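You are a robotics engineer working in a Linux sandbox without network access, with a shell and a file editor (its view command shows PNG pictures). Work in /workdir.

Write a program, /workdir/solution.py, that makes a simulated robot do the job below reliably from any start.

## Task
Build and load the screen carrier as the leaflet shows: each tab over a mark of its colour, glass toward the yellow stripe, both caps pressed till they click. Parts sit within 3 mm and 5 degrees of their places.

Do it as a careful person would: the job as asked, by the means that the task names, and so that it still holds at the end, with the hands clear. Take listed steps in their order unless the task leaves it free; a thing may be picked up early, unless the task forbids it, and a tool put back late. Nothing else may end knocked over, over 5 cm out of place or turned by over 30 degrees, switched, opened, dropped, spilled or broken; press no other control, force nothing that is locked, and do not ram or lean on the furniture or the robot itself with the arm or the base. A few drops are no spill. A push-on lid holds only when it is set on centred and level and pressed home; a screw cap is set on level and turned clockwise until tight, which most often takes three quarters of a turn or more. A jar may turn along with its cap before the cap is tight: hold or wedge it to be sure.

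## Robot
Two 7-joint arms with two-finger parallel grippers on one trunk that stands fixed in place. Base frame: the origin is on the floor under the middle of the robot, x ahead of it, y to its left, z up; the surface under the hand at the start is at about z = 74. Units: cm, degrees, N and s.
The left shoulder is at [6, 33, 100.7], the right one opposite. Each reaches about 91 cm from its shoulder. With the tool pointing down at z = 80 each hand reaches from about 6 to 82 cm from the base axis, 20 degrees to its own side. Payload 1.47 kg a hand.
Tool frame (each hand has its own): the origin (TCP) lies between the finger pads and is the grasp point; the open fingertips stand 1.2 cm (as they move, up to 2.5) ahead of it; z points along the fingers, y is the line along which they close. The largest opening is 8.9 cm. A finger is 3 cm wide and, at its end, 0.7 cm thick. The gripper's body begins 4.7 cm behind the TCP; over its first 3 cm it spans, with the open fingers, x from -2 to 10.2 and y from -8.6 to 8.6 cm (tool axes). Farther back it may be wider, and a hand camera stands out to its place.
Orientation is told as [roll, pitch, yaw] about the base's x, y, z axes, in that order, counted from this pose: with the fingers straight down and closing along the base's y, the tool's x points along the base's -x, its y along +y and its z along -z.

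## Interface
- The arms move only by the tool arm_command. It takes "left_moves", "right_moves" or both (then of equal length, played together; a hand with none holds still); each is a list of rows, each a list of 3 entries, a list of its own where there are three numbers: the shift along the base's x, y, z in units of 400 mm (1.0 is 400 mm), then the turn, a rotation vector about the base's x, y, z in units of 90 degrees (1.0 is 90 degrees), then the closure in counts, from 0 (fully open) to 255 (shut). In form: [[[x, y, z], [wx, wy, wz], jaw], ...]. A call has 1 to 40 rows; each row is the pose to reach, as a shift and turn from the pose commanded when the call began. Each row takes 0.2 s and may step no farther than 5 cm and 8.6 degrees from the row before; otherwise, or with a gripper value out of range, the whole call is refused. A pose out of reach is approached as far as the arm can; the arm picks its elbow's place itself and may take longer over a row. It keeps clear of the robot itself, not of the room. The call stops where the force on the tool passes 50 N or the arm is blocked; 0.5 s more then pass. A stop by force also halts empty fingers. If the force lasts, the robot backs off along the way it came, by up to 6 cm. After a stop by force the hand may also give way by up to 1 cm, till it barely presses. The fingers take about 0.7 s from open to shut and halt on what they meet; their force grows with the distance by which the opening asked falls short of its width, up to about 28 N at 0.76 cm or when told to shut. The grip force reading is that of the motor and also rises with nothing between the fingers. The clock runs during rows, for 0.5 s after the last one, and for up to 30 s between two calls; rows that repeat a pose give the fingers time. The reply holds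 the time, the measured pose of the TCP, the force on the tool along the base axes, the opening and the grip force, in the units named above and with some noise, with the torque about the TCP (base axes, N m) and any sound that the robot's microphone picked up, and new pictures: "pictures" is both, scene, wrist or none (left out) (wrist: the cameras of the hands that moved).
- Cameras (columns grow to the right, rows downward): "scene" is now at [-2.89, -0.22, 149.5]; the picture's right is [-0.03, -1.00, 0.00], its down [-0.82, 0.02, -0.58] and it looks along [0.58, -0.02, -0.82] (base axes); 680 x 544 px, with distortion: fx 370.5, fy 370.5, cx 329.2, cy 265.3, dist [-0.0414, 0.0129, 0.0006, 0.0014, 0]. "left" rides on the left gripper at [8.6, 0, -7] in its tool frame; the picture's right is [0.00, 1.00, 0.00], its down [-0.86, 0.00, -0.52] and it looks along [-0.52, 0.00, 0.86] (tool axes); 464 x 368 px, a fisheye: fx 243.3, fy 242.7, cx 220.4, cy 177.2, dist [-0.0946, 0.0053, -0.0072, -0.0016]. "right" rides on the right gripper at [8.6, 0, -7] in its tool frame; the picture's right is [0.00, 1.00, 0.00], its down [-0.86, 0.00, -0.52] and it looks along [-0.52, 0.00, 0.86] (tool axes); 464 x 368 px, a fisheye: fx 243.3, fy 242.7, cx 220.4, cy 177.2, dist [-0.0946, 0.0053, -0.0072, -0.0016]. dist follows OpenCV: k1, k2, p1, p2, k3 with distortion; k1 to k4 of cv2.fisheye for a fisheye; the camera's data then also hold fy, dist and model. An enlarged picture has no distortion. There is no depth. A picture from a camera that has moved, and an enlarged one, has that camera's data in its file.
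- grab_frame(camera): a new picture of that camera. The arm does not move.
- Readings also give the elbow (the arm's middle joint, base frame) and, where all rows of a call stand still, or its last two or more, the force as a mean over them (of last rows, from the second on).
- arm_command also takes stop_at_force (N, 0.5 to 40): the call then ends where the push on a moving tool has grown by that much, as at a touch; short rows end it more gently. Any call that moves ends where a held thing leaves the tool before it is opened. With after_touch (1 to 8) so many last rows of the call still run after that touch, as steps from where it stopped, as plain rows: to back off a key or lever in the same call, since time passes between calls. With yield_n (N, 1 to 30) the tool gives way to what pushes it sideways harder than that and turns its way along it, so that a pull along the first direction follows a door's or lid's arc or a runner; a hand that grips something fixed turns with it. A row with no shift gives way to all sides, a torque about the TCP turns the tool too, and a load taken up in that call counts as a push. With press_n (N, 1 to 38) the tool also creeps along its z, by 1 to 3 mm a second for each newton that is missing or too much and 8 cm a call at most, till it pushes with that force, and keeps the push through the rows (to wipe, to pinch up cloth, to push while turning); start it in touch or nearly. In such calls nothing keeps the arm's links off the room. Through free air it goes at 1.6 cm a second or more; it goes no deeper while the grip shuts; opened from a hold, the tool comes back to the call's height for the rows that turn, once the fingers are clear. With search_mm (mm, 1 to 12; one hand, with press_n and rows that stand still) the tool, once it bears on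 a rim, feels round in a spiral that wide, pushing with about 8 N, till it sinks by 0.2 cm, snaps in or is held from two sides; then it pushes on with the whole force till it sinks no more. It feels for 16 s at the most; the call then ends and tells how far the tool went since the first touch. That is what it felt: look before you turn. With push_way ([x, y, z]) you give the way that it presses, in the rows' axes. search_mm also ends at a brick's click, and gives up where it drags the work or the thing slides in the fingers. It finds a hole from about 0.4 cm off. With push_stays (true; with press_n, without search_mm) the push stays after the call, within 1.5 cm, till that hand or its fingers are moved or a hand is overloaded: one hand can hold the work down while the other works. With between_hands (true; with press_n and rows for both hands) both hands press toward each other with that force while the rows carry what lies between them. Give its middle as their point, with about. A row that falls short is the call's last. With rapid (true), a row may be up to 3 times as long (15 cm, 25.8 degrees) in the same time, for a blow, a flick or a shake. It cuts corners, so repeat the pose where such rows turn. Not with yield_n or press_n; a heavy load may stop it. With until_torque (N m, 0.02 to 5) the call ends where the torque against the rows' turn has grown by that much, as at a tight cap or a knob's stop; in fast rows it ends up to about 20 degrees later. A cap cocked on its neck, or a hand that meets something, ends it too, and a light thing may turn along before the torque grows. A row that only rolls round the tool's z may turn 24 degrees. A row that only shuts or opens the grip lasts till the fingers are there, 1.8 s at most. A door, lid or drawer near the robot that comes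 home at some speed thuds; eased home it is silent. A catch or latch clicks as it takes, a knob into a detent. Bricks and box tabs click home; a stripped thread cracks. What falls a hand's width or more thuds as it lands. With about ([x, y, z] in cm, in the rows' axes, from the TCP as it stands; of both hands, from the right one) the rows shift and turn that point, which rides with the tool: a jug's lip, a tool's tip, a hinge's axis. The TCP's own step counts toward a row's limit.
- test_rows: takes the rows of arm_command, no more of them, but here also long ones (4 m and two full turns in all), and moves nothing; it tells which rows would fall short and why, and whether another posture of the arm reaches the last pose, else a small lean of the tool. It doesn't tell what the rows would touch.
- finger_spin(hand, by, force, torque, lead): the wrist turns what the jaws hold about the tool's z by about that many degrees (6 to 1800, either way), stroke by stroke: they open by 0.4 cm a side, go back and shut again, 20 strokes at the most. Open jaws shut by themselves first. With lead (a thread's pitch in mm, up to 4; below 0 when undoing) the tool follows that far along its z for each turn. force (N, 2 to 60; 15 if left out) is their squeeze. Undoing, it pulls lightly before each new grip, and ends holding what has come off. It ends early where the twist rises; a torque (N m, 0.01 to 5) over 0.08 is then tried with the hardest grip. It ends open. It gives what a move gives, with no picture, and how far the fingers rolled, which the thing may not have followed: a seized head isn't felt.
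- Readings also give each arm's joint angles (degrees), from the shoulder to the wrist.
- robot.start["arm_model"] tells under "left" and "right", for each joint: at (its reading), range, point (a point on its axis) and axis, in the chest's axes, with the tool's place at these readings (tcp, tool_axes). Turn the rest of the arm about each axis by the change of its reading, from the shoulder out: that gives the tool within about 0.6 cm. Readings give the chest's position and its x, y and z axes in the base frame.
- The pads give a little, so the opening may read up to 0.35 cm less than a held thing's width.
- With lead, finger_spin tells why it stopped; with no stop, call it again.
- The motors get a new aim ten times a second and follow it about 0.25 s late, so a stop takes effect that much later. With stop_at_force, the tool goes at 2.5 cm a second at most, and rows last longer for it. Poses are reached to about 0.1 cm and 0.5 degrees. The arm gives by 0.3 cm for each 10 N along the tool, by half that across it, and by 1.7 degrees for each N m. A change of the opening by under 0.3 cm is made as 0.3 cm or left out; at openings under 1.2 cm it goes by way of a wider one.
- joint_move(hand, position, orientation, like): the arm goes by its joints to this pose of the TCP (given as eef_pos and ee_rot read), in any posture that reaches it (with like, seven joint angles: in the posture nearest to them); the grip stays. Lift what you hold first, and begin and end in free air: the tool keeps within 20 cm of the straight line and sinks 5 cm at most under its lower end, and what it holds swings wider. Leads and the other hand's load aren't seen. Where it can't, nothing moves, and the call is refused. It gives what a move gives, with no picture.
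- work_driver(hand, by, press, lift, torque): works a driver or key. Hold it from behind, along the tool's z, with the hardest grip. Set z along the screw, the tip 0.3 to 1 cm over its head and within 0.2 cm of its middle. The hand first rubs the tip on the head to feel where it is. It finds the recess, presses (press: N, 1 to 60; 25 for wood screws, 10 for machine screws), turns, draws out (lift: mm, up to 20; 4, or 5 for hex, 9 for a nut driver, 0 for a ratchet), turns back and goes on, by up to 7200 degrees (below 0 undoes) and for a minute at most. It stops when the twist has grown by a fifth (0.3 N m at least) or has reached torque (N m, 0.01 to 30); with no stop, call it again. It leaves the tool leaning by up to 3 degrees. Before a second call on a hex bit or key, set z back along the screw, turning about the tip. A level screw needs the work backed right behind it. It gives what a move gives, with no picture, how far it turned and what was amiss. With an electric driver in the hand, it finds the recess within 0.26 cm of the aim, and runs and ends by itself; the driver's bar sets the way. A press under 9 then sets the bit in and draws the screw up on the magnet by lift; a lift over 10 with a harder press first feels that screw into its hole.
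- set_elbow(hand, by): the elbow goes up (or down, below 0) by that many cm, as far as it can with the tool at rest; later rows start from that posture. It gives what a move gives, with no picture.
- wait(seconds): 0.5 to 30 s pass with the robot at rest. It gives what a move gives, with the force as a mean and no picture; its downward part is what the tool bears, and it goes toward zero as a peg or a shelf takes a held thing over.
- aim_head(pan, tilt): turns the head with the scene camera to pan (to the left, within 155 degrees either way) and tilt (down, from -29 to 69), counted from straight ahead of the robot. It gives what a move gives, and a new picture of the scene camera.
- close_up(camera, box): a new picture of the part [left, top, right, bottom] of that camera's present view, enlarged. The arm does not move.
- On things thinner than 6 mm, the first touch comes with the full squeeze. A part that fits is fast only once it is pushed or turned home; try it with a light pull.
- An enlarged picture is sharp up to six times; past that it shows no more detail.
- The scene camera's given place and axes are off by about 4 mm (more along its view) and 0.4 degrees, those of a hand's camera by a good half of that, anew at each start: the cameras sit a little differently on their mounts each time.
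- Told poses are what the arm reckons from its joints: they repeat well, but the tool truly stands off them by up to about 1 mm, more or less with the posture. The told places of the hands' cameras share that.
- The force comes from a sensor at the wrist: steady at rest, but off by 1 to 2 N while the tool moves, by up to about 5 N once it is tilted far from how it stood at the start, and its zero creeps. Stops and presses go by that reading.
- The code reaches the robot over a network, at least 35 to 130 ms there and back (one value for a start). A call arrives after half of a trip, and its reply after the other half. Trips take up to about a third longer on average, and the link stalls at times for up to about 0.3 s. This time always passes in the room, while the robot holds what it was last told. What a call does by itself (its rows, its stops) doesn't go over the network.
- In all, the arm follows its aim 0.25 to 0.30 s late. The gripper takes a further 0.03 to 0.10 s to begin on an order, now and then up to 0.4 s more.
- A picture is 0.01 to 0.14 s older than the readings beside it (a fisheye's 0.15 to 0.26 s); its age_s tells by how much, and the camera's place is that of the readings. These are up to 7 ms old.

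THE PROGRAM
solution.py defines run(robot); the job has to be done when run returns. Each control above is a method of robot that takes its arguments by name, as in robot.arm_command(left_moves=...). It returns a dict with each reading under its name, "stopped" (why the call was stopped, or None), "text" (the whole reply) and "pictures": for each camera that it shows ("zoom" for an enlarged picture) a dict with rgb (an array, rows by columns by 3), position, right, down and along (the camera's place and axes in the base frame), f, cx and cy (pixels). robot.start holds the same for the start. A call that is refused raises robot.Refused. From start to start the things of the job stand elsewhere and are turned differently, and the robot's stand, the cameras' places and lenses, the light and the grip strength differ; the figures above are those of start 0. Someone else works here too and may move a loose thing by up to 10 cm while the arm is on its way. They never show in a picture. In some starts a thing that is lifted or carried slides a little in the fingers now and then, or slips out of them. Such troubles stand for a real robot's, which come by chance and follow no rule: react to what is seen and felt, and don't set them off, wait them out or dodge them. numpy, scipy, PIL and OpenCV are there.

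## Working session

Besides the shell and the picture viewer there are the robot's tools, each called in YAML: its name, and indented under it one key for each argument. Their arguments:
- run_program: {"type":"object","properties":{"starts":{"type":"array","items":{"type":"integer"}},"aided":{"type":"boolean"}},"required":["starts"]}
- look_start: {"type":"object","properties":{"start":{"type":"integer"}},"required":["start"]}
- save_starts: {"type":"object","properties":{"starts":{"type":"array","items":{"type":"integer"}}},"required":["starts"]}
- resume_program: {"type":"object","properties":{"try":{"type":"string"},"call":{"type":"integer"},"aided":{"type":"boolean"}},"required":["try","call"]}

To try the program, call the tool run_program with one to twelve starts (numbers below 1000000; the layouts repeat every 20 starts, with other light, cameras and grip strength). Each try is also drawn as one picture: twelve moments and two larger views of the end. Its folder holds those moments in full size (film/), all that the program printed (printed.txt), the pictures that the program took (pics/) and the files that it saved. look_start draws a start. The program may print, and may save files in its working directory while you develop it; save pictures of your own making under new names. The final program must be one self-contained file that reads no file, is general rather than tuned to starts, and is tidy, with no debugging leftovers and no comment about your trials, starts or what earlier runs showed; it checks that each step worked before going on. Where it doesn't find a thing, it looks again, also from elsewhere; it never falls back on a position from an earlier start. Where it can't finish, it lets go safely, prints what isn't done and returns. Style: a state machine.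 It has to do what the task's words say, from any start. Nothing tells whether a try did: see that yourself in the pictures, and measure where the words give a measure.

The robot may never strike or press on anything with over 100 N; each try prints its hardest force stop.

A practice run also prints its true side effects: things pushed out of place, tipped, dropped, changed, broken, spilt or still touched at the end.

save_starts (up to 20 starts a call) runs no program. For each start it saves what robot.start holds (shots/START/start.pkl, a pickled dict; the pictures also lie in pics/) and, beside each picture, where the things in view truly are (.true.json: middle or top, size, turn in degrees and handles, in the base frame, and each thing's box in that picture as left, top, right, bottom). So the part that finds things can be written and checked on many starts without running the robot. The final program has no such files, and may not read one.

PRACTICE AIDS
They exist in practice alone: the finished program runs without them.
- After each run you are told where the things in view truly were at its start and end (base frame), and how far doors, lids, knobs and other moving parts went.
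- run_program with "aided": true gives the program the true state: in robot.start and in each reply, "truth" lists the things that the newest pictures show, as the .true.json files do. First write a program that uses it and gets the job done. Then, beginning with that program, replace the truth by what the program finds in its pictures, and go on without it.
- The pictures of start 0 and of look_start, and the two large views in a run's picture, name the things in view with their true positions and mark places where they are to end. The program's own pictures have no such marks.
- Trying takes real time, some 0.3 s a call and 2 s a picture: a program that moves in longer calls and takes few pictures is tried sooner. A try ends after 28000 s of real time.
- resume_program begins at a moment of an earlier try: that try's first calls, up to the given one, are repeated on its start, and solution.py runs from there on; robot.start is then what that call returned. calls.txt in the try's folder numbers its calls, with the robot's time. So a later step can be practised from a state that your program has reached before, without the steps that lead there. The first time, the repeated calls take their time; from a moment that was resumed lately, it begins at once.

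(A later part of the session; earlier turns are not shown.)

```bash
cd /workdir && cat src/d_arm.py src/e_rescue.py
```

```text
# ---------------------------------------------------------------- arms

SHOULDERS = {"left": np.array([6.0, 33.0, 100.7]), "right": np.array([6.0, -33.0, 100.7])}
UPPER_ARM, FOREARM, FOREARM_BEND = 29.77, 35.11, np.radians(12.75)
WRIST_BACK, WRIST_ASIDE = 24.7, 7.6
STRETCH = 64.2
IMPOSSIBLE = 100.0
FULL_OPENING, SHUT = 8.89, 255
FINGERTIP = 2.5
CAMERA = np.array([8.6, 0.0, -7.0])
CLEAR_HEIGHT = TABLE + 12.6


def posture(hand, tools):
    """With the elbow up: shoulder-to-wrist distance, wrist bend, and wrist roll (0 to 360)."""
    reach, along, across = tools[..., :3, 3] - SHOULDERS[hand], tools[..., :3, 2], tools[..., :3, 0]
    forearm = unit(reach * (1, 1, 0))
    for _ in range(4):
        aside = unit(forearm - along * dot(forearm, along)[..., None])
        span = reach - WRIST_BACK * along - WRIST_ASIDE * aside
        stretch = norm(span)
        cosine = (stretch ** 2 + FOREARM ** 2 - UPPER_ARM ** 2) / (2 * stretch * FOREARM)
        slope = (np.arcsin(span[..., 2] / stretch) - np.arccos(np.clip(cosine, -1, 1)) - FOREARM_BEND)[..., None]
        forearm = np.cos(slope) * unit(span * (1, 1, 0)) + np.sin(slope) * (0, 0, 1)
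    bend = np.degrees(np.arccos(np.clip(dot(forearm, along), -1, 1)))
    roll = np.degrees(np.arctan2(dot(np.cross(aside, across), along), -dot(aside, across))) % 360.0
    return stretch, bend, roll


def strain(hand, tools):
    """How awkward tool poses are for the arm; IMPOSSIBLE or more if it can't take them."""
    stretch, bend, roll = posture(hand, tools)
    room = np.minimum(roll, 360.0 - roll)
    beyond = np.maximum(0.0, np.max([stretch - STRETCH, (18.0 - bend) / 5, (12.0 - room) / 5], axis=0))
    return (np.maximum(0.0, stretch - 63.0) + np.maximum(0.0, 30.0 - bend) / 6
            + (np.maximum(0.0, 45.0 - room) / 18) ** 2 + IMPOSSIBLE * (beyond + (beyond > 0)))


def within_reach(hand, tool, limit=STRETCH):
    """The pose, drawn level toward the shoulder until the arm reaches it."""
    for _ in range(8):
        excess = posture(hand, tool)[0] - limit
        if excess <= 0:
            break
        tool = shifted(tool, unit((SHOULDERS[hand] - tool[:3, 3]) * (1, 1, 0)) * (excess + 0.02))
    return tool


def fingertip(opening):
    """How far the fingertips stand ahead of the tool point."""
    return np.interp(opening, (2.4, 6.8, FULL_OPENING), (FINGERTIP, 1.9, 1.2))


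def hand_boxes(tools, opening):
    """Wrist, body, camera, linkage and fingers, at one or many poses and openings."""
    boxes = [(tools, *box(0.0, 0.0, -28.0, -14.0, 10.0, 10.0)), (tools, *box(0.0, 0.0, -14.0, -6.5, 8.5, 11.0)),
             (tools, *box(7.7, 0.0, -10.0, -4.7, 7.0, 6.0)), (tools, *box(0.0, 0.0, -8.0, -4.0, 4.0, 15.0))]
    for side in (-1, 1):
        tips = tools.copy()
        tips[..., :3, 3] += (tools[..., :3, 1].T * side * opening / 2 + tools[..., :3, 2].T * fingertip(opening)).T
        boxes += [(tips, *box(0.0, side * thickness / 2, low, high, 3.0, thickness))
                  for thickness, low, high in ((0.9, -0.6, -0.3), (1.55, -2.0, -0.6), (2.6, -5.5, -2.0))]
    return boxes


def gripper_boxes(opening):
    """What the gripper hides from its own camera, as boxes in the tool's frame."""
    half, tip = opening / 2, fingertip(opening)
    boxes = [box(0.0, 0.0, -8.0, -4.6, 8.8, 13.0)]
    for side in (-1, 1):
        boxes += [box(0.0, side * (half + 0.8), tip - 4.3, tip + 0.25, 3.5, 1.75),
                  box(0.0, side * (0.8 * half + 1.5), -5.0, tip - 3.6, 4.0, 0.4 * half + 2.8),
                  box(0.0, side * 5.0, -5.0, -3.3, 4.0, 7.2)]
    return boxes


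def steps(way, pace):
    return [pose for start, end in zip(way, way[1:]) for pose in glide(start, end, pace)]


class Arm:
    """One arm with its gripper and camera. It keeps track of the pose that was last commanded."""

    def __init__(self, link, hand):
        self.link, self.hand = link, hand
        self.jaw = 0
        self.aim = self.pose
        self.load = None    # the part that it holds, with its pose in the tool's frame
        self.camera_correction = np.eye(4)

    def look(self):
        data = self.link.call("grab_frame", camera=self.hand)["pictures"][self.hand]
        return Picture(data, self.camera_correction).behind([(self.pose, *each) for each in gripper_boxes(self.opening)])

    def reading(self, name):
        return self.link.readings[f"{self.hand}_{name}"]

    @property
    def pose(self):
        roll, pitch, yaw = self.reading("ee_rot")
        return frame(*self.reading("eef_pos"), yaw, pitch, roll) @ DOWN

    @property
    def opening(self):
        return self.reading("opening")

    @property
    def force(self):
        return np.array(self.reading("wrist_force"))

    @property
    def twisted(self):
        """Whether the shoulder has turned so far that it will soon be at its end."""
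        return max(np.abs(self.reading("joint angles"))[[0, 2]]) > 140.0

    @property
    def roll(self):
        """Of the wrist, from 0 to 360."""
        return 180.0 + self.reading("joint angles")[6] * np.sign(SHOULDERS[self.hand][1])

    def play(self, poses, **options):
        """Sends the poses as rows. Returns why the arm stopped, or None."""
        while poses:
            rows = []
            for tool in poses[:40]:
                turn = Rotation.from_matrix(tool[:3, :3] @ self.aim[:3, :3].T).as_rotvec(degrees=True)
                if np.linalg.norm(turn) > 170.0:
                    break
                shift = tool[:3, 3] - self.aim[:3, 3]
                rows.append([(shift / 40.0).tolist(), (turn / 90.0).tolist(), self.jaw])
            way, poses = [self.aim, *poses[:len(rows)]], poses[len(rows):]
            reply = self.link.call("arm_command", **{f"{self.hand}_moves": rows}, **options)
            self.aim, stopped = way[-1], reply["stopped"]
            if not stopped and "out of reach" in reply["text"] and not self.is_at(self.aim):
                stopped = "out of reach"
            if stopped and "row's line" in stopped:
                start, end = min(zip(way, way[1:]), key=lambda row: self.error(row[1])[0])
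                line = unit((end - start)[:3, 3])
                self.aim = shifted(end, line * ((self.pose - end)[:3, 3] @ line))
            elif stopped or "press_n" in options:
                self.aim = self.pose
            if stopped and "left the tool" in stopped and self.load:
                raise Dropped
            if stopped:
                return stopped
        return None

    def set_jaw(self, opening):
        self.jaw = int(round(SHUT * (1 - min(opening, FULL_OPENING) / FULL_OPENING)))

    def grip(self, opening, by=(0.0, 0.0, 0.0)):
        """Sets the opening (0 squeezes), with a small shift of the tool if asked."""
        self.set_jaw(opening)
        self.play([shifted(self.aim, by)] * 2)

    def pinches(self, span, slack=0.16):
        """Whether the fingers have stopped on something of that width."""
        return -0.24 - 0.03 * span < self.opening - span < slack

    def move(self, *waypoints, pace=3.0, rest=1, **options):
        poses = steps([self.aim, *waypoints], pace)
        return self.play(poses + poses[-1:] * rest, **options)

    def feel(self, *waypoints, force, pace=0.5):
        """Moves slowly through the poses. Tells whether it met that force on the way."""
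        return self.move(*waypoints, pace=pace, rest=0, stop_at_force=force) is not None

    def error(self, tool):
        """Distance and angle from the measured pose to this one."""
        turn = Rotation.from_matrix(tool[:3, :3] @ self.pose[:3, :3].T).magnitude()
        return np.linalg.norm(tool[:3, 3] - self.pose[:3, 3]), np.degrees(turn)

    def is_at(self, tool):
        apart, angle = self.error(tool)
        return apart < 0.5 and angle < 2.0

    def settle(self, tool):
        """Trims the pose in free air. Moves go by steps of 0.1 cm and 0.5 degrees, so less is left."""
        shift = (tool - self.pose)[:3, 3]
        turn = Rotation.from_matrix(tool[:3, :3] @ self.pose[:3, :3].T).as_rotvec(degrees=True)
        shift, turn = shift * (np.abs(shift) > 0.07), turn * (np.abs(turn) > 0.35)
        if shift.any() or turn.any():
            trimmed = shifted(self.aim, shift)
            trimmed[:3, :3] = Rotation.from_rotvec(turn, degrees=True).as_matrix() @ trimmed[:3, :3]
            self.move(trimmed, rest=0)
        self.aim = tool

    def lifted(self, tool, clear, limit=STRETCH):
        """The pose, raised till the hand and its load are over that height, and within reach."""
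        boxes = hand_boxes(tool, 0.0) + (boxes_of([self.load], tool) if self.load else [])
        return within_reach(self.hand, raised(tool, max(0.0, clear - corners_of(boxes)[:, 2].min())), limit)

    def route(self, tool, clear):
        """Up, across and down to the pose, with the wrist rolling the way that it has room for."""
        up, over = self.lifted(self.aim, clear), self.lifted(tool, clear)
        rolls = np.unwrap([self.roll, *posture(self.hand, np.array(glide(up, over, 3.0)))[2]], period=360.0)
        across = [self.lifted(pose, clear, STRETCH + 0.3) for pose in glide(up, over, 3.0, rolls[-1] // 360)]
        return glide(self.aim, up, 3.0) + steps([up, *across], 4.5) + glide(over, tool, 3.0)

    def travel(self, tool, opening=None, clear=CLEAR_HEIGHT):
        """Goes to the pose, over everything on the table."""
        if opening is not None:
            self.set_jaw(opening)
        if abs(self.reading("joint angles")[2]) > 40.0 and not self.load:
            self.link.call("set_elbow", hand=self.hand, by=20.0)
        for attempt in range(3):
            near = distance(tool, self.pose) < 1.5 and self.error(tool)[1] < 5.0
            poses = glide(self.aim, tool, 3.0) if near else self.route(tool, clear + 3.0 * attempt)
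            stopped = self.play(poses + poses[-1:] * 2)
            if self.is_at(tool) and (attempt or not self.twisted):
                return
            self.aim = self.pose
            if self.twisted or attempt and stopped == "out of reach":
                self.unwind(self.lifted(tool, clear + 8.0))
        raise Trouble(f"the {self.hand} arm does not get to where it is needed")

    def unwind(self, tool):
        """Takes a fresh posture at this pose, going by the joints."""
        self.move(within_reach(self.hand, raised(self.aim, max(0.0, tool[2, 3] - self.aim[2, 3]))))
        x, y, z, yaw, pitch, roll = unframe(tool @ DOWN).tolist()
        side = 1.0 if self.hand == "left" else -1.0
        _, bend, wrist = posture(self.hand, tool)
        like = [-side * bearing(tool[:3, 3] - SHOULDERS[self.hand]), 20.0, 0.0, 100.0, 0.0, bend,
                side * (wrist - 180.0)]
        try:
            self.link.call("joint_move", hand=self.hand, position=[x, y, z],
                           orientation=[roll, pitch, yaw], like=[float(v) for v in like])
        except self.link.robot.Refused:
            pass
        self.aim = self.pose

    def park(self, clear=CLEAR_HEIGHT):
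        side = np.sign(SHOULDERS[self.hand][1])
        place = frame(36.0, 57.0 * side, 102.0, 180.0 + 40.0 * side) @ DOWN
        if distance(self.pose, place) > 1.0:
            self.travel(self.lifted(place, clear), clear=clear)


class Link:
    """The connection to the robot, with its newest readings and the sounds that it has heard."""

    def __init__(self, robot):
        self.robot = robot
        self.readings = dict(robot.start)
        self.sounds = []

    def call(self, control, **arguments):
        reply = getattr(self.robot, control)(**arguments)
        self.readings.update(reply)
        self.sounds += re.findall(r"\w+", " ".join(re.findall(r"heard:(.*)", reply["text"])))
        return reply


# ---------------------------------------------------------------- grips on a part that lies or is held any way round

HANDOVER = 6.0
MEETING_HEIGHT = TABLE + 32.0


@dataclass
class Grips:
    """Grips on one part, or a single one."""
    tools: np.ndarray       # the tool's pose in the part's frame as the fingers close
    holds: np.ndarray       # the same once they have turned the part square to them
    spans: np.ndarray       # what lies between the fingers
    openings: np.ndarray
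    costs: np.ndarray

    def __getitem__(self, picks):
        return Grips(*(each[picks] for each in vars(self).values()))

    def best(self, costs, count):
        """The cheapest, with these costs added."""
        return replace(self, costs=self.costs + costs)[np.argsort(self.costs + costs)[:count]]

    def sweep(self, pose, backs):
        """The hand's boxes on its way in to each grip."""
        return [each for back in backs for each in hand_boxes(pose @ self.tools @ frame(z=-back), self.openings)]


def usual_grips(kind):
    return np.array([frame(yaw=turn) @ grip_pose(offset, kind.depth, yaw, tilt)
                     for offset, yaw, tilt in kind.grips for turn in kind.turns])


@cache
def all_grips(kind):
    """Across the faces from all round the rim, even a little askew, and across the edges from either side."""
    length, width, height = kind.size
    along = np.linspace(-1, 1, 9) * max(0.0, length / 2 - 1.5)
    up = np.linspace(-1, 1, 3) * max(0.0, height / 2 - 1.2)
    rims = [(frame(), along), (frame(z=-height, pitch=180.0), along),
            *((frame(end * length / 2, 0.0, -height / 2, pitch=90.0 * end), up) for end in (-1, 1))]
    rows = [(tool, tool, width, width + 1.3, 0.0) for tool in usual_grips(kind)]
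    for (rim, offsets), depth, yaw, tilt, askew in itertools.product(
            rims, {kind.depth, min(kind.depth, 1.3)}, (0, 180), range(-60, 61, 20), (-25, 0, 25)):
        opening = width + 1.3 + depth * np.tan(np.radians(abs(askew)))
        cost = 1.5 * (1 - depth / kind.depth) + abs(tilt) / 50 + abs(askew) / 15
        for offset in np.unique(offsets):
            hold = grip_pose(offset, depth, yaw, tilt)
            tool = frame(z=-depth / 2, roll=askew) @ frame(z=depth / 2) @ hold
            rows.append((rim @ tool, rim @ hold, width, opening, cost + 0.1 * abs(offset)))
    for side, beyond, yaw, tilt, offset in itertools.product(
            (-90, 90), (-0.05, 0.8), (0, 180), range(-30, 31, 15), np.unique(along)):
        face = frame(z=-height / 2, roll=side) @ frame(z=width / 2)
        tool = face @ grip_pose(offset, width + beyond, yaw, tilt) @ frame(z=FINGERTIP - fingertip(height))
        rows.append((tool, tool, height, height + 1.4, 1.0 - beyond + abs(tilt) / 10 + 0.1 * abs(offset)))
    grips = Grips(*map(np.array, zip(*rows)))
    return grips[overlap(grips.sweep(np.eye(4), [0.0]), boxes_of([Part(kind, np.eye(4))]), 0.1) == 0]


def other(hand):
    return next(each for each in SHOULDERS if each != hand)


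@dataclass
class Goal:
    """A seat to be filled, and the boxes of what stands round it."""
    kind: Kind
    pose: np.ndarray
    obstacles: list

    def directly(self, hand, holds):
        """The cost of setting the part in from each of these holds."""
        kind, tools = self.kind, self.pose @ holds
        tilt = np.degrees(np.arccos(np.clip(-holds[:, 2, 2], -1, 1)))
        offset = np.abs((holds @ (0.0, 0.0, 1.5, 1.0))[:, 0])
        unfit = (np.abs(holds[:, 1, 1]) < 0.85) | (tilt > 42.0) | (offset > 0.35 * kind.size[0])
        clash = overlap(hand_boxes(tools, kind.openings[1]), self.obstacles)
        return (np.maximum(strain(hand, tools), strain(hand, raised(tools, kind.entry + HOVER)))
                + IMPOSSIBLE * unfit + 15 * clash ** 2 + tilt / 20 + (offset / kind.size[0] * 6) ** 2)

    def outlook(self, hand, grips):
        """The cost of getting the part in from each of these grips, directly or by way of the other hand."""
        options = [self.directly(hand, frame(yaw=turn) @ grips.holds) for turn in self.kind.turns]
        takers = usual_grips(self.kind)
        costs = self.directly(other(hand), takers)
        for k, turn in itertools.product(np.argsort(costs)[:8], self.kind.turns):
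            taker = hand_boxes(frame(yaw=turn) @ takers[k], self.kind.size[1] + 2.0)
            options.append(HANDOVER + costs[k] + 5 * overlap(hand_boxes(grips.holds, grips.openings), taker, 1.0))
        return np.minimum(np.min(options, axis=0), 3 * HANDOVER)


def plan_salvage(goal, pose, obstacles, tried):
    """The hand and the grip with which to take up a part that lies in this pose."""
    grips, options = all_grips(goal.kind), []
    for hand in SHOULDERS:
        tools = pose @ grips.tools
        costs = np.maximum(strain(hand, tools), strain(hand, tools @ frame(z=-5.0))) + 3 * (1 + tools[:, 2, 2]) ** 2
        costs += sum(8.0 * (np.abs(tools - tool).max(axis=(1, 2)) < 1.0) for tool in tried)
        near = grips.best(costs, 900)
        near = near.best(6 * overlap(near.sweep(pose, (0.0, 2.0, 5.0)), obstacles, 0.25), 200)
        descent = near.sweep(raised(pose, 3.0), [5.0]) + near.sweep(raised(pose, 7.0), [5.0])
        near = near.best(6 * overlap(descent, obstacles + boxes_of([Part(goal.kind, pose)]), 0.5), 100)
        options.append((hand, near.best(goal.outlook(hand, near), 1)[0]))
    return min(options, key=lambda option: option[1].costs)


def ways_out(load, tool, span, obstacles):
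    """Directions in which to draw a part from where it lies, the freest first."""
    leans = [direction(angle) * lean + (0.0, 0.0, 1.0) for angle in range(0, 360, 45) for lean in (0.5, 1.5)]
    ways = unit([(0.0, 0.0, 1.0), -tool[:3, 2], (tool @ load.pose)[:3, 2], *leans])
    ways = ways[ways[:, 2] > 0.2]
    tools = np.array([[shifted(tool, way * length) for way in ways] for length in (0.7, 1.5, 3.0, 5.0, 7.0)])
    costs = sum(overlap(boxes_of([load], each) + hand_boxes(each, span), obstacles, 0.2) for each in tools)
    return ways[np.argsort(costs + 1.0 - ways[:, 2])]


def plan_handover(goal, hand, load, span):
    """The grip by which the other hand takes the part over, and the part's pose in the air for that."""
    giver, taker = inverse(load.pose), other(hand)
    grips = all_grips(goal.kind)
    grips = grips[(np.abs(grips.tools[:, 1, 1]) > 0.99) & (grips.costs < 2.0)]
    grips.openings = grips.spans + 2.0
    clash = overlap(grips.sweep(np.eye(4), (0.0, 4.0, 9.0)), hand_boxes(giver, min(FULL_OPENING, span + 2.0)), 1.0)
    grips = grips.best(5 * clash, 400)
    grips = grips.best(goal.outlook(taker, grips), 10)
    turns = Rotation.random(2500, random_state=0).as_matrix()
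    poses = np.concatenate([stacked(turns, (x, 0.0, MEETING_HEIGHT)) for x in (44.0, 54.0)])

    def awkward(hand, tools):
        inward = unit((0.2, -np.sign(SHOULDERS[hand][1]), -0.9))
        return strain(hand, tools) + strain(hand, tools @ frame(z=-12.0)) + 6 * (1 - tools[:, :3, 2] @ inward) ** 2

    costs = [cost + awkward(taker, poses @ tool) for tool, cost in zip(grips.tools, grips.costs)]
    costs = np.array(costs) + awkward(hand, poses @ giver)
    grip, pose = np.unravel_index(costs.argmin(), costs.shape)
    return replace(grips[grip], costs=costs.min()), poses[pose]


def plan_set_down(hand, load, tools, things):
    """The easiest of the tool's attitudes and a free spot for it, with the load just over the table."""
    spots = [(x, y, 0.0) for x in np.arange(44.0, 72.0, 3.0) for y in np.arange(-51.0, 52.0, 3.0)]
    tools = [raised(tool, TABLE + 0.3 - corners_of(boxes_of([load], tool))[:, 2].min()) for tool in tools]
    tools = np.array([shifted(tool, spot - tool[:3, 3] * (1, 1, 0)) for tool in tools for spot in spots])
    clash = overlap(boxes_of([load], tools) + hand_boxes(tools, 4.0), boxes_of(things), 2.5)
    return tools[np.argmin(strain(hand, tools) + clash + 0.02 * np.abs(tools[:, 1, 3]))]
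```

```bash
cd /workdir && cat src/f_bench.py src/f_fallen.py
```

```text
# ---------------------------------------------------------------- what is where

LEVEL = (0.5, 0.5, 0.0, 3.0, 0.0, 0.0)
FROM_AFAR = (1.0, 1.0, 1.0, 3.0, 0.3, 0.3)
TABLE_MIDDLE, TABLE_REACH = np.array([62.0, 0.0, TABLE]), (38.0, 68.0)
SURE = 0.5


def look_for(picture, patches, edges, guess, reach, turns, freedom=LEVEL, cell=0.2, least=0.35):
    """Searches round the guess by colour, then fits the edges. Returns None if they don't agree."""
    for _, pose in search(picture, patches, guess[:3, 3], reach, heading(guess) + np.array(turns), cell, least=least):
        sight = fit([picture], edges, pose, freedom, 3 * cell)
        if sight.support > SURE:
            return sight
    return None


def see_load(picture, kind, tool, held):
    """The part's pose in the tool's frame, for it may have slid down or turned between the fingers."""
    if kind.is_screen or kind is CAP:
        return held
    pinch = inverse(held) @ frame(z=1.5)
    guesses = [tool @ held @ pinch @ frame(pitch=pitch) @ inverse(pinch) @ frame(z=-slid)
               for slid in (0.0, 0.6, 1.2) for pitch in (0.0, -4.0, 4.0) if slid or not pitch]
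    sights = [fit([picture], kind.edges, guess, (0.2, 0.05, 0.4, 0.3, 3.0, 0.0), 0.3) for guess in guesses]
    best = max(sights, key=lambda sight: sight.support + 0.1 * (sight is sights[0]))
    return inverse(tool) @ best.pose if best.support > SURE else held


class Bench:
    """What is known of the things on the table, and how pictures bring it up to date."""

    def __init__(self):
        self.todo, self.built, self.loose = leaflet_steps(), [], []
        self.base = self.holder = self.rack = self.leaflet = None
        self.vacant = []    # parts that a closer look did not bear out

    def carrier(self):
        return [Part(BASE, np.eye(4)), *self.built]

    @property
    def panels_lean(self):
        """They do so in their grooves till a rail holds them."""
        return not any(part.kind is RAIL for part in self.built)

    def screens(self):
        return [part for part in self.loose if part.kind.is_screen]

    def standing_screens(self):
        """Those in the holder and those in the carrier."""
        return self.screens() + [Part(part.kind, self.base @ part.pose) for part in self.built if part.kind.is_screen]

    def missing(self, kind):
        return sum(step.kind is kind for step in self.todo) - sum(part.kind is kind for part in self.loose)

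    def fixtures(self):
        known = ((HOLDER, self.holder), (RACK, self.rack), (LEAFLET, self.leaflet))
        return ([Part(part.kind, self.base @ part.pose) for part in self.carrier()]
                + [Part(kind, pose) for kind, pose in known if pose is not None])

    def obstacles(self):
        return boxes_of(self.fixtures())

    def surroundings(self, part):
        """Everything that is known, but for this part."""
        return [Part(GROUND, np.eye(4)), *self.fixtures(), *(each for each in self.loose if each is not part)]

    def goal(self, seat):
        return Goal(seat.kind, self.base @ seat.pose, boxes_of(self.carrier(), self.base))

    def fill(self, seat, part):
        self.loose.remove(part)
        self.todo.remove(seat)
        self.built.append(seat)

    def forget(self, part):
        self.loose.remove(part)
        self.vacant.append(part)

    def find_base(self, picture, guess, reach, turns, cell=0.4):
        frame_parts = [part for part in self.carrier() if part.kind in (BASE, PANEL, RAIL)]
        for _, pose in search(picture, patches_of(frame_parts), guess[:3, 3], reach,
                              heading(guess) + np.array(turns), cell, least=0.2):
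            return self.follow_base(picture, pose) or self.follow_base(picture, pose, FROM_AFAR)
        return False

    def follow_base(self, picture, guess, freedom=LEVEL):
        """Refines the carrier's pose from a picture that shows it close to the guess."""
        rigid = [part for part in self.carrier() if part.kind in (BASE, PANEL, RAIL)]
        rigid = rigid[:1] if self.panels_lean else rigid
        sight = fit([picture.behind(boxes_of(self.built, guess))], edges_of(rigid), guess, freedom, 0.5)
        if sight.support > SURE:
            self.base = levelled(sight.pose, TABLE)
        return sight.support > SURE

    def place_holder(self, pose):
        for screen in self.screens():
            screen.pose = pose @ inverse(self.holder) @ screen.pose
        self.holder = pose

    def stock(self):
        return [Part(screen.kind, inverse(self.holder) @ screen.pose) for screen in self.screens()]

    def find_holder(self, picture):
        rim = [each for each in HOLDER.patches if each[0] == "table"]
        patches = HOLDER.patches if self.holder is None else rim + patches_of(self.stock())
        for _, pose in search(picture, patches, TABLE_MIDDLE, TABLE_REACH, np.arange(0, 360, 2), 0.3, 4, (8, 8), 0.1):
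            if distance(pose, self.base) > 16:
                self.holder = pose
                self.loose = [part for part in self.loose if not part.kind.is_screen]
                self.loose += [Part(part.kind, pose @ part.pose) for part in screens_in_holder(picture, pose)]
                return

    def take_stock(self, picture):
        """Looks for those things whose places are not known."""
        picture = picture.behind(boxes_of(self.built, self.base))
        if self.leaflet is None:
            for _, pose in search(picture, LEAFLET.patches, (self.base[0, 3] + 28, 0.0, TABLE), (16, 30),
                                  np.arange(-30, 31, 2), 0.4, least=0.55):
                self.leaflet = pose @ frame(x=-1.5) @ LEAFLET_LEAN
        if any(self.missing(kind) for kind in SCREENS.values()):
            self.find_holder(picture)
        for kind in filter(self.missing, (PANEL, RAIL, BAR, CAP)):
            for _, pose in search(picture, kind.patches, TABLE_MIDDLE + (0, 0, kind.rest), TABLE_REACH, kind.headings,
                                  min(0.3, kind.size[0] / 11), 6, (kind.size[0], 2.5), kind.least):
                known = [part.pose for part in self.loose + self.vacant if part.kind is kind]
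                if self.missing(kind) > 0 and all(distance(pose, each) > 2.0 for each in known):
                    self.loose.append(Part(kind, pose))
        racked = [part.pose for part in self.loose if part.kind in (PANEL, RAIL)]
        if self.rack is None and len(racked) == 4:
            self.rack = frame(*np.mean(racked, axis=0)[:2, 3], TABLE, heading(racked[-1]))

    def follow_part(self, picture, part):
        """Refines a loose part's pose from close by. Tells whether it is still there."""
        kind = part.kind
        turns, leeway = ([0], 0.0) if kind is CAP else (range(-14, 15), 2.0)
        sights = [look_for(picture, kind.patches, kind.edges, part.pose @ frame(yaw=turn), 3.2, turns,
                           (0.5, 0.5, 0, leeway, 0, 0), 0.1, 0.6) for turn in (0, 180)[:1 + (kind is PANEL)]]
        if any(sights):
            part.pose = max(filter(None, sights), key=lambda sight: sight.support).pose
        return any(sights)

    def follow_screen(self, picture, screen):
        """Refines the poses of the holder and of a screen in it.

        Returns how far the screen's top leans off its slot, or None if they are not there.
        """
        stock = self.stock()
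        yaw = heading(along_lines(picture, raised(self.holder, 5.0), 16.0, 21.0, np.arange(-5, 5.1, 0.25)))
        for _, pose in search(picture, patches_of(stock), self.holder[:3, 3], 1.4, [yaw], 0.1):
            holder = fit([picture.behind(boxes_of(stock, pose))], edges_of([Part(HOLDER, np.eye(4)), *stock]),
                         pose, (0.5, 0.5, 0, 0, 0, 0), 0.6)
            if holder.support > SURE / 2:
                self.place_holder(holder.pose)
                tab = fit([picture], screen.kind.edges, screen.pose, (0.3, 0.6, 0, 0, 0, 0), 0.7)
                if tab.support > SURE:
                    along, across, _ = (inverse(screen.pose) @ tab.pose)[:3, 3]
                    screen.pose = screen.pose @ frame(x=along)
                    return 0.85 * across * screen.pose[:3, 1]
        return None

    def see_panel(self, picture, seat):
        """The best fit of a panel that stands in its groove and may lean."""
        return max((fit([picture], PANEL.edges, self.base @ seat.pose @ frame(y=lean), (0.15, 0.3, 0, 0.3, 0, 0), 0.25)
                    for lean in (0.0, 0.3, 0.6)), key=lambda sight: sight.support * sight.visible)

    def sits(self, picture, seat):
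        """Whether the picture shows the part down in its seat."""
        self.follow_base(picture.behind(boxes_of([seat], self.base)), self.base)
        picture, target = picture.behind(boxes_of(self.built, self.base)), self.base @ seat.pose
        if seat.kind is PANEL:
            target = self.see_panel(picture, seat).pose
        sight = fit([picture], seat.kind.edges, target, (0.2, 0.1, 0.3, 0.3, 1.0, 0.0), 0.4)
        _, _, height, _, pitch, _ = unframe(inverse(target) @ sight.pose)
        return sight.support > SURE and abs(height) < 0.4 and abs(pitch) < 2.5

    def is_seated(self, pose, seat):
        """Whether a part in this pose is in its seat."""
        play = 0.45 + 0.45 * (seat.kind is PANEL)
        return any(mismatch(seat.kind, pose @ frame(yaw=turn), self.base @ seat.pose) < play for turn in seat.kind.turns)

    def way_in(self, picture, seat):
        """The poses by which a part goes from above its seat into it, as the picture shows the carrier."""
        kind, target = seat.kind, self.base @ seat.pose
        if kind is RAIL and self.panels_lean:
            front, back = ((self.see_panel(picture, panel).pose - self.base @ panel.pose)[:3, 3] @ target[:3, 0]
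                           for panel in sorted(self.built[:2], key=lambda panel: -panel.pose[1, 3]))
            return rail_way(target, *np.clip((0.85 * front, 1.15 * back), -0.52, 0.52))
        if kind is PANEL:
            return panel_way(target)
        if kind in (BAR, CAP):
            hidden = picture.behind(boxes_of(self.built, self.base))
            far, near = (fit([hidden], RAIL.edges, self.base @ rail.pose, (0.1, 0.1, 0, 0.3, 0, 0), 0.3).pose[:3, 3]
                         for rail in self.built[2:4])
            place = (far + near) / 2 + (far - near) * seat.pose[0, 3] / (2 * PIN_SPACING)
            target = frame(*place[:2], target[2, 3], bearing(far - near))
        return [raised(target, kind.entry + HOVER), target]


# ---------------------------------------------------------------- finding a part that has fallen

ANY_WAY = (0.5, 0.5, 0.5, 3.0, 3.0, 6.0)


def telling(skin):
    """The skin with its areas weighted: a small patch of a strong colour tells more than a dull face."""
    skin = skin.copy()
    for tint in np.unique(skin[:, 7]):
        own = skin[:, 7] == tint
        skin[own, 6] *= (1.0 if tint < len(HUES) else 0.35) / np.sqrt(skin[own, 6].sum())
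    return skin


def thinned(skin, count, random):
    picks = random.choice(len(skin), count, p=skin[:, 6] / skin[:, 6].sum())
    return np.c_[skin[picks, :6], np.full(count, skin[:, 6].sum() / count), skin[picks, 7]]


def hot_spots(clues, tint, near, reach):
    """The points in space that several pictures show in this colour though nothing known is there."""
    axes = [np.arange(near[k] - reach, near[k] + reach, 0.6) for k in (0, 1)] + [np.arange(0.2, 15, 0.6) + TABLE]
    grid = np.stack(np.meshgrid(*axes), -1).reshape(-1, 3)
    votes = sum(each.gain(grid, tint) for each in clues)
    return grid[votes > max(0.7, 0.6 * votes.max())]


def about(pivots, turns):
    return stacked(turns, pivots - (turns @ pivots[..., None])[..., 0])


def agreement(clues, kind, poses, count, strictness, random):
    """How well the pictures bear out each pose, judged by so many samples of the part's skin and edges."""
    patches, edges = thinned(telling(kind.skin), count, random), random.choice(kind.contour, count)
    return sum(each.colours(poses, patches, strictness) + 0.03 * len(kind.contour) * each.lines(poses, edges)
               for each in clues)


def candidates(clues, kind, expected, reach, random):
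    """Poses that explain the new colours in the pictures, found by trial and improvement."""
    skin, quarter_turns = kind.skin, Rotation.create_group("O").as_matrix()
    marks = skin[skin[:, 7] == skin[-1, 7], :3]
    poses = list(expected)
    for tint in {skin[-1, 7], skin[:, 7].min()}:
        spots = hot_spots(clues, int(tint), expected[0][:3, 3], reach)
        if len(spots):
            tumbles = Rotation.from_euler("xyz", random.normal(0, (100, 30, 35), (8000, 3)), degrees=True)
            turns = expected[0][:3, :3] @ tumbles.as_matrix()
            points = random.choice(skin[skin[:, 7] == tint, :3], len(turns))
            seeds = stacked(turns, random.choice(spots, len(turns)) - (turns @ points[..., None])[..., 0])
            poses += list(seeds[np.argsort(-agreement(clues, kind, seeds, 60, 0.2, random))[:40 if tint == skin[-1, 7] else 15]])
    for progress in np.linspace(0.0, 1.0, 24):
        count = 1500 // len(poses)
        sizes = 0.1 ** progress * random.uniform(0.0, 1.0, (len(poses) * count, 1))
        sizes[::count] = 0.0
        turns = Rotation.from_rotvec(random.normal(0, (30, 15, 15), (len(sizes), 3)) * sizes, degrees=True)
        moves = about(random.choice(marks, len(sizes)), turns.as_matrix())
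        moves[:, :3, 3] += random.normal(0, 1.0, (len(sizes), 3)) * sizes
        moves[1::count] = about(marks.mean(axis=0), random.choice(quarter_turns, len(poses)))
        trials = np.repeat(poses, count, axis=0) @ moves
        scores = agreement(clues, kind, trials, int(100 + 150 * progress), 0.2 + 0.5 * progress, random)
        scores, trials = scores.reshape(-1, count), trials.reshape(-1, count, 4, 4)
        poses, scores = trials[np.arange(len(poses)), scores.argmax(axis=1)], scores.max(axis=1)
        poses = distinct(poses[np.argsort(-scores)], kind, 0.8)[:int(60 - 50 * progress)]
    return poses


def mismatch(kind, one, other):
    """How far a part's corners lie apart between two poses, at the most."""
    return norm(corners_of([(one, *kind.boxes[0])]) - corners_of([(other, *kind.boxes[0])])).max()


def distinct(poses, kind, apart):
    kept = []
    for pose in poses:
        if all(mismatch(kind, pose, other) > apart for other in kept):
            kept.append(pose)
    return kept


def flipped(kind, pose):
    """The poses in which a part fills the same room."""
    middle = frame(z=-kind.size[2] / 2)
    return [pose @ middle @ frame(0, 0, 0, *turn) @ inverse(middle) for turn in np.eye(4, 3, -1) * 180]


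def merit_of(sight):
    return (sight.support - 0.4) * sight.visible / 25


def turn_between(one, other):
    return np.degrees(Rotation.from_matrix(one[:3, :3].T @ other[:3, :3]).magnitude())


def see_body(pictures, kind, guess, freedom):
    """Fits all of a part's edges, first loosely and then closely."""
    for reach in (0.6, 0.3):
        hidden = [picture.behind(boxes_of([Part(kind, guess)])) for picture in pictures]
        sight = fit(hidden, kind.contour, guess, 2 * reach * np.array(freedom), reach)
        guess = sight.pose
    return sight


def locate(pictures, kind, expected, things, random, reach=24.0):
    """The likeliest fit of a part that is none of the known things, or None.

    expected holds poses that it may have, the one in which it was last seen first.
    """
    clues = [Clues(picture, blocks_of(things)) for picture in pictures]
    pictures = [picture.behind(boxes_of(things)) for picture in pictures]

    def likeliest(guesses):
        sights = [see_body(pictures, kind, guess, ANY_WAY) for guess in guesses]
        twins = [pose for thing in things if thing.kind is kind for pose in flipped(kind, thing.pose)]
        sights = [sight for sight in sights if all(mismatch(kind, sight.pose, twin) > 1.2 for twin in twins)]
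        return max(sights, default=None, key=lambda sight: (
            merit_of(sight) - turn_between(sight.pose, expected[0]) / 150
            + sum(each.colours(sight.pose[None], telling(kind.skin), 0.5)[0] for each in clues)))

    sight = likeliest(candidates(clues, kind, expected, reach, random) + expected)
    return likeliest(flipped(kind, sight.pose)) if sight and kind in (PANEL, RAIL, BAR) else sight


def laid_flat(kind, pose):
    """A part that lies on its side within its own thickness is taken to lie quite so."""
    _, width, height = kind.size
    lean = (np.degrees(np.arctan2(pose[2, 2], pose[2, 1])) + 90.0) % 180.0 - 90.0
    middle = frame(z=-height / 2)
    return pose @ middle @ frame(roll=lean) @ inverse(middle) if abs(np.radians(lean)) * height < width < height else pose


def pinched(kind, held, span):
    """The pose nearest to this one in the tool's frame at which fingers that close on the span hold the part."""
    middle = frame(z=-kind.size[2] / 2)
    centre = held @ middle
    across = centre[:3, 1 if span == kind.size[1] else 2]
    turn = Rotation.align_vectors([(0.0, np.sign(across[1]), 0.0)], [across])[0].as_matrix()
    centre = about(np.array([0.0, 0.0, 1.0]), turn[None])[0] @ centre
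    centre[1, 3] = 0.0
    return centre @ inverse(middle)


def see_in_hand(picture, load, tool, span, things):
    """The fit, in the tool's frame, of a part that may have slid and turned between the fingers; for each flip."""
    kind, hand = load.kind, hand_boxes(tool, span)
    clues = Clues(picture, blocks_of(things) + [(pose, "black", low, high) for pose, low, high in hand])
    shifts = np.array(list(itertools.product(np.arange(-2.4, 2.5, 0.4), np.arange(-2.4, 2.5, 0.4), range(-30, 31, 3))))
    slides = np.array([frame(x, 0.0, z + 1.5, pitch=pitch) @ frame(z=-1.5) for x, z, pitch in shifts])
    random = np.random.default_rng(0)
    best = slides[agreement([clues], kind, tool @ slides @ load.pose, 200, 0.7, random).argmax()] @ load.pose
    sights = []
    for pose in flipped(kind, best)[:4 if kind in (PANEL, RAIL) else 1]:
        for reach in (0.6, 0.3):
            hidden = picture.behind(hand + boxes_of([Part(kind, pose)], tool))
            sight = fit([hidden], moved_edges(kind.contour, pose), tool, (0.5, 0.05, 0.5, 0.3, 3.0, 0.3), reach)
            sight.pose = pose = inverse(tool) @ sight.pose @ pose
        sights.append(sight)
    return sights
```

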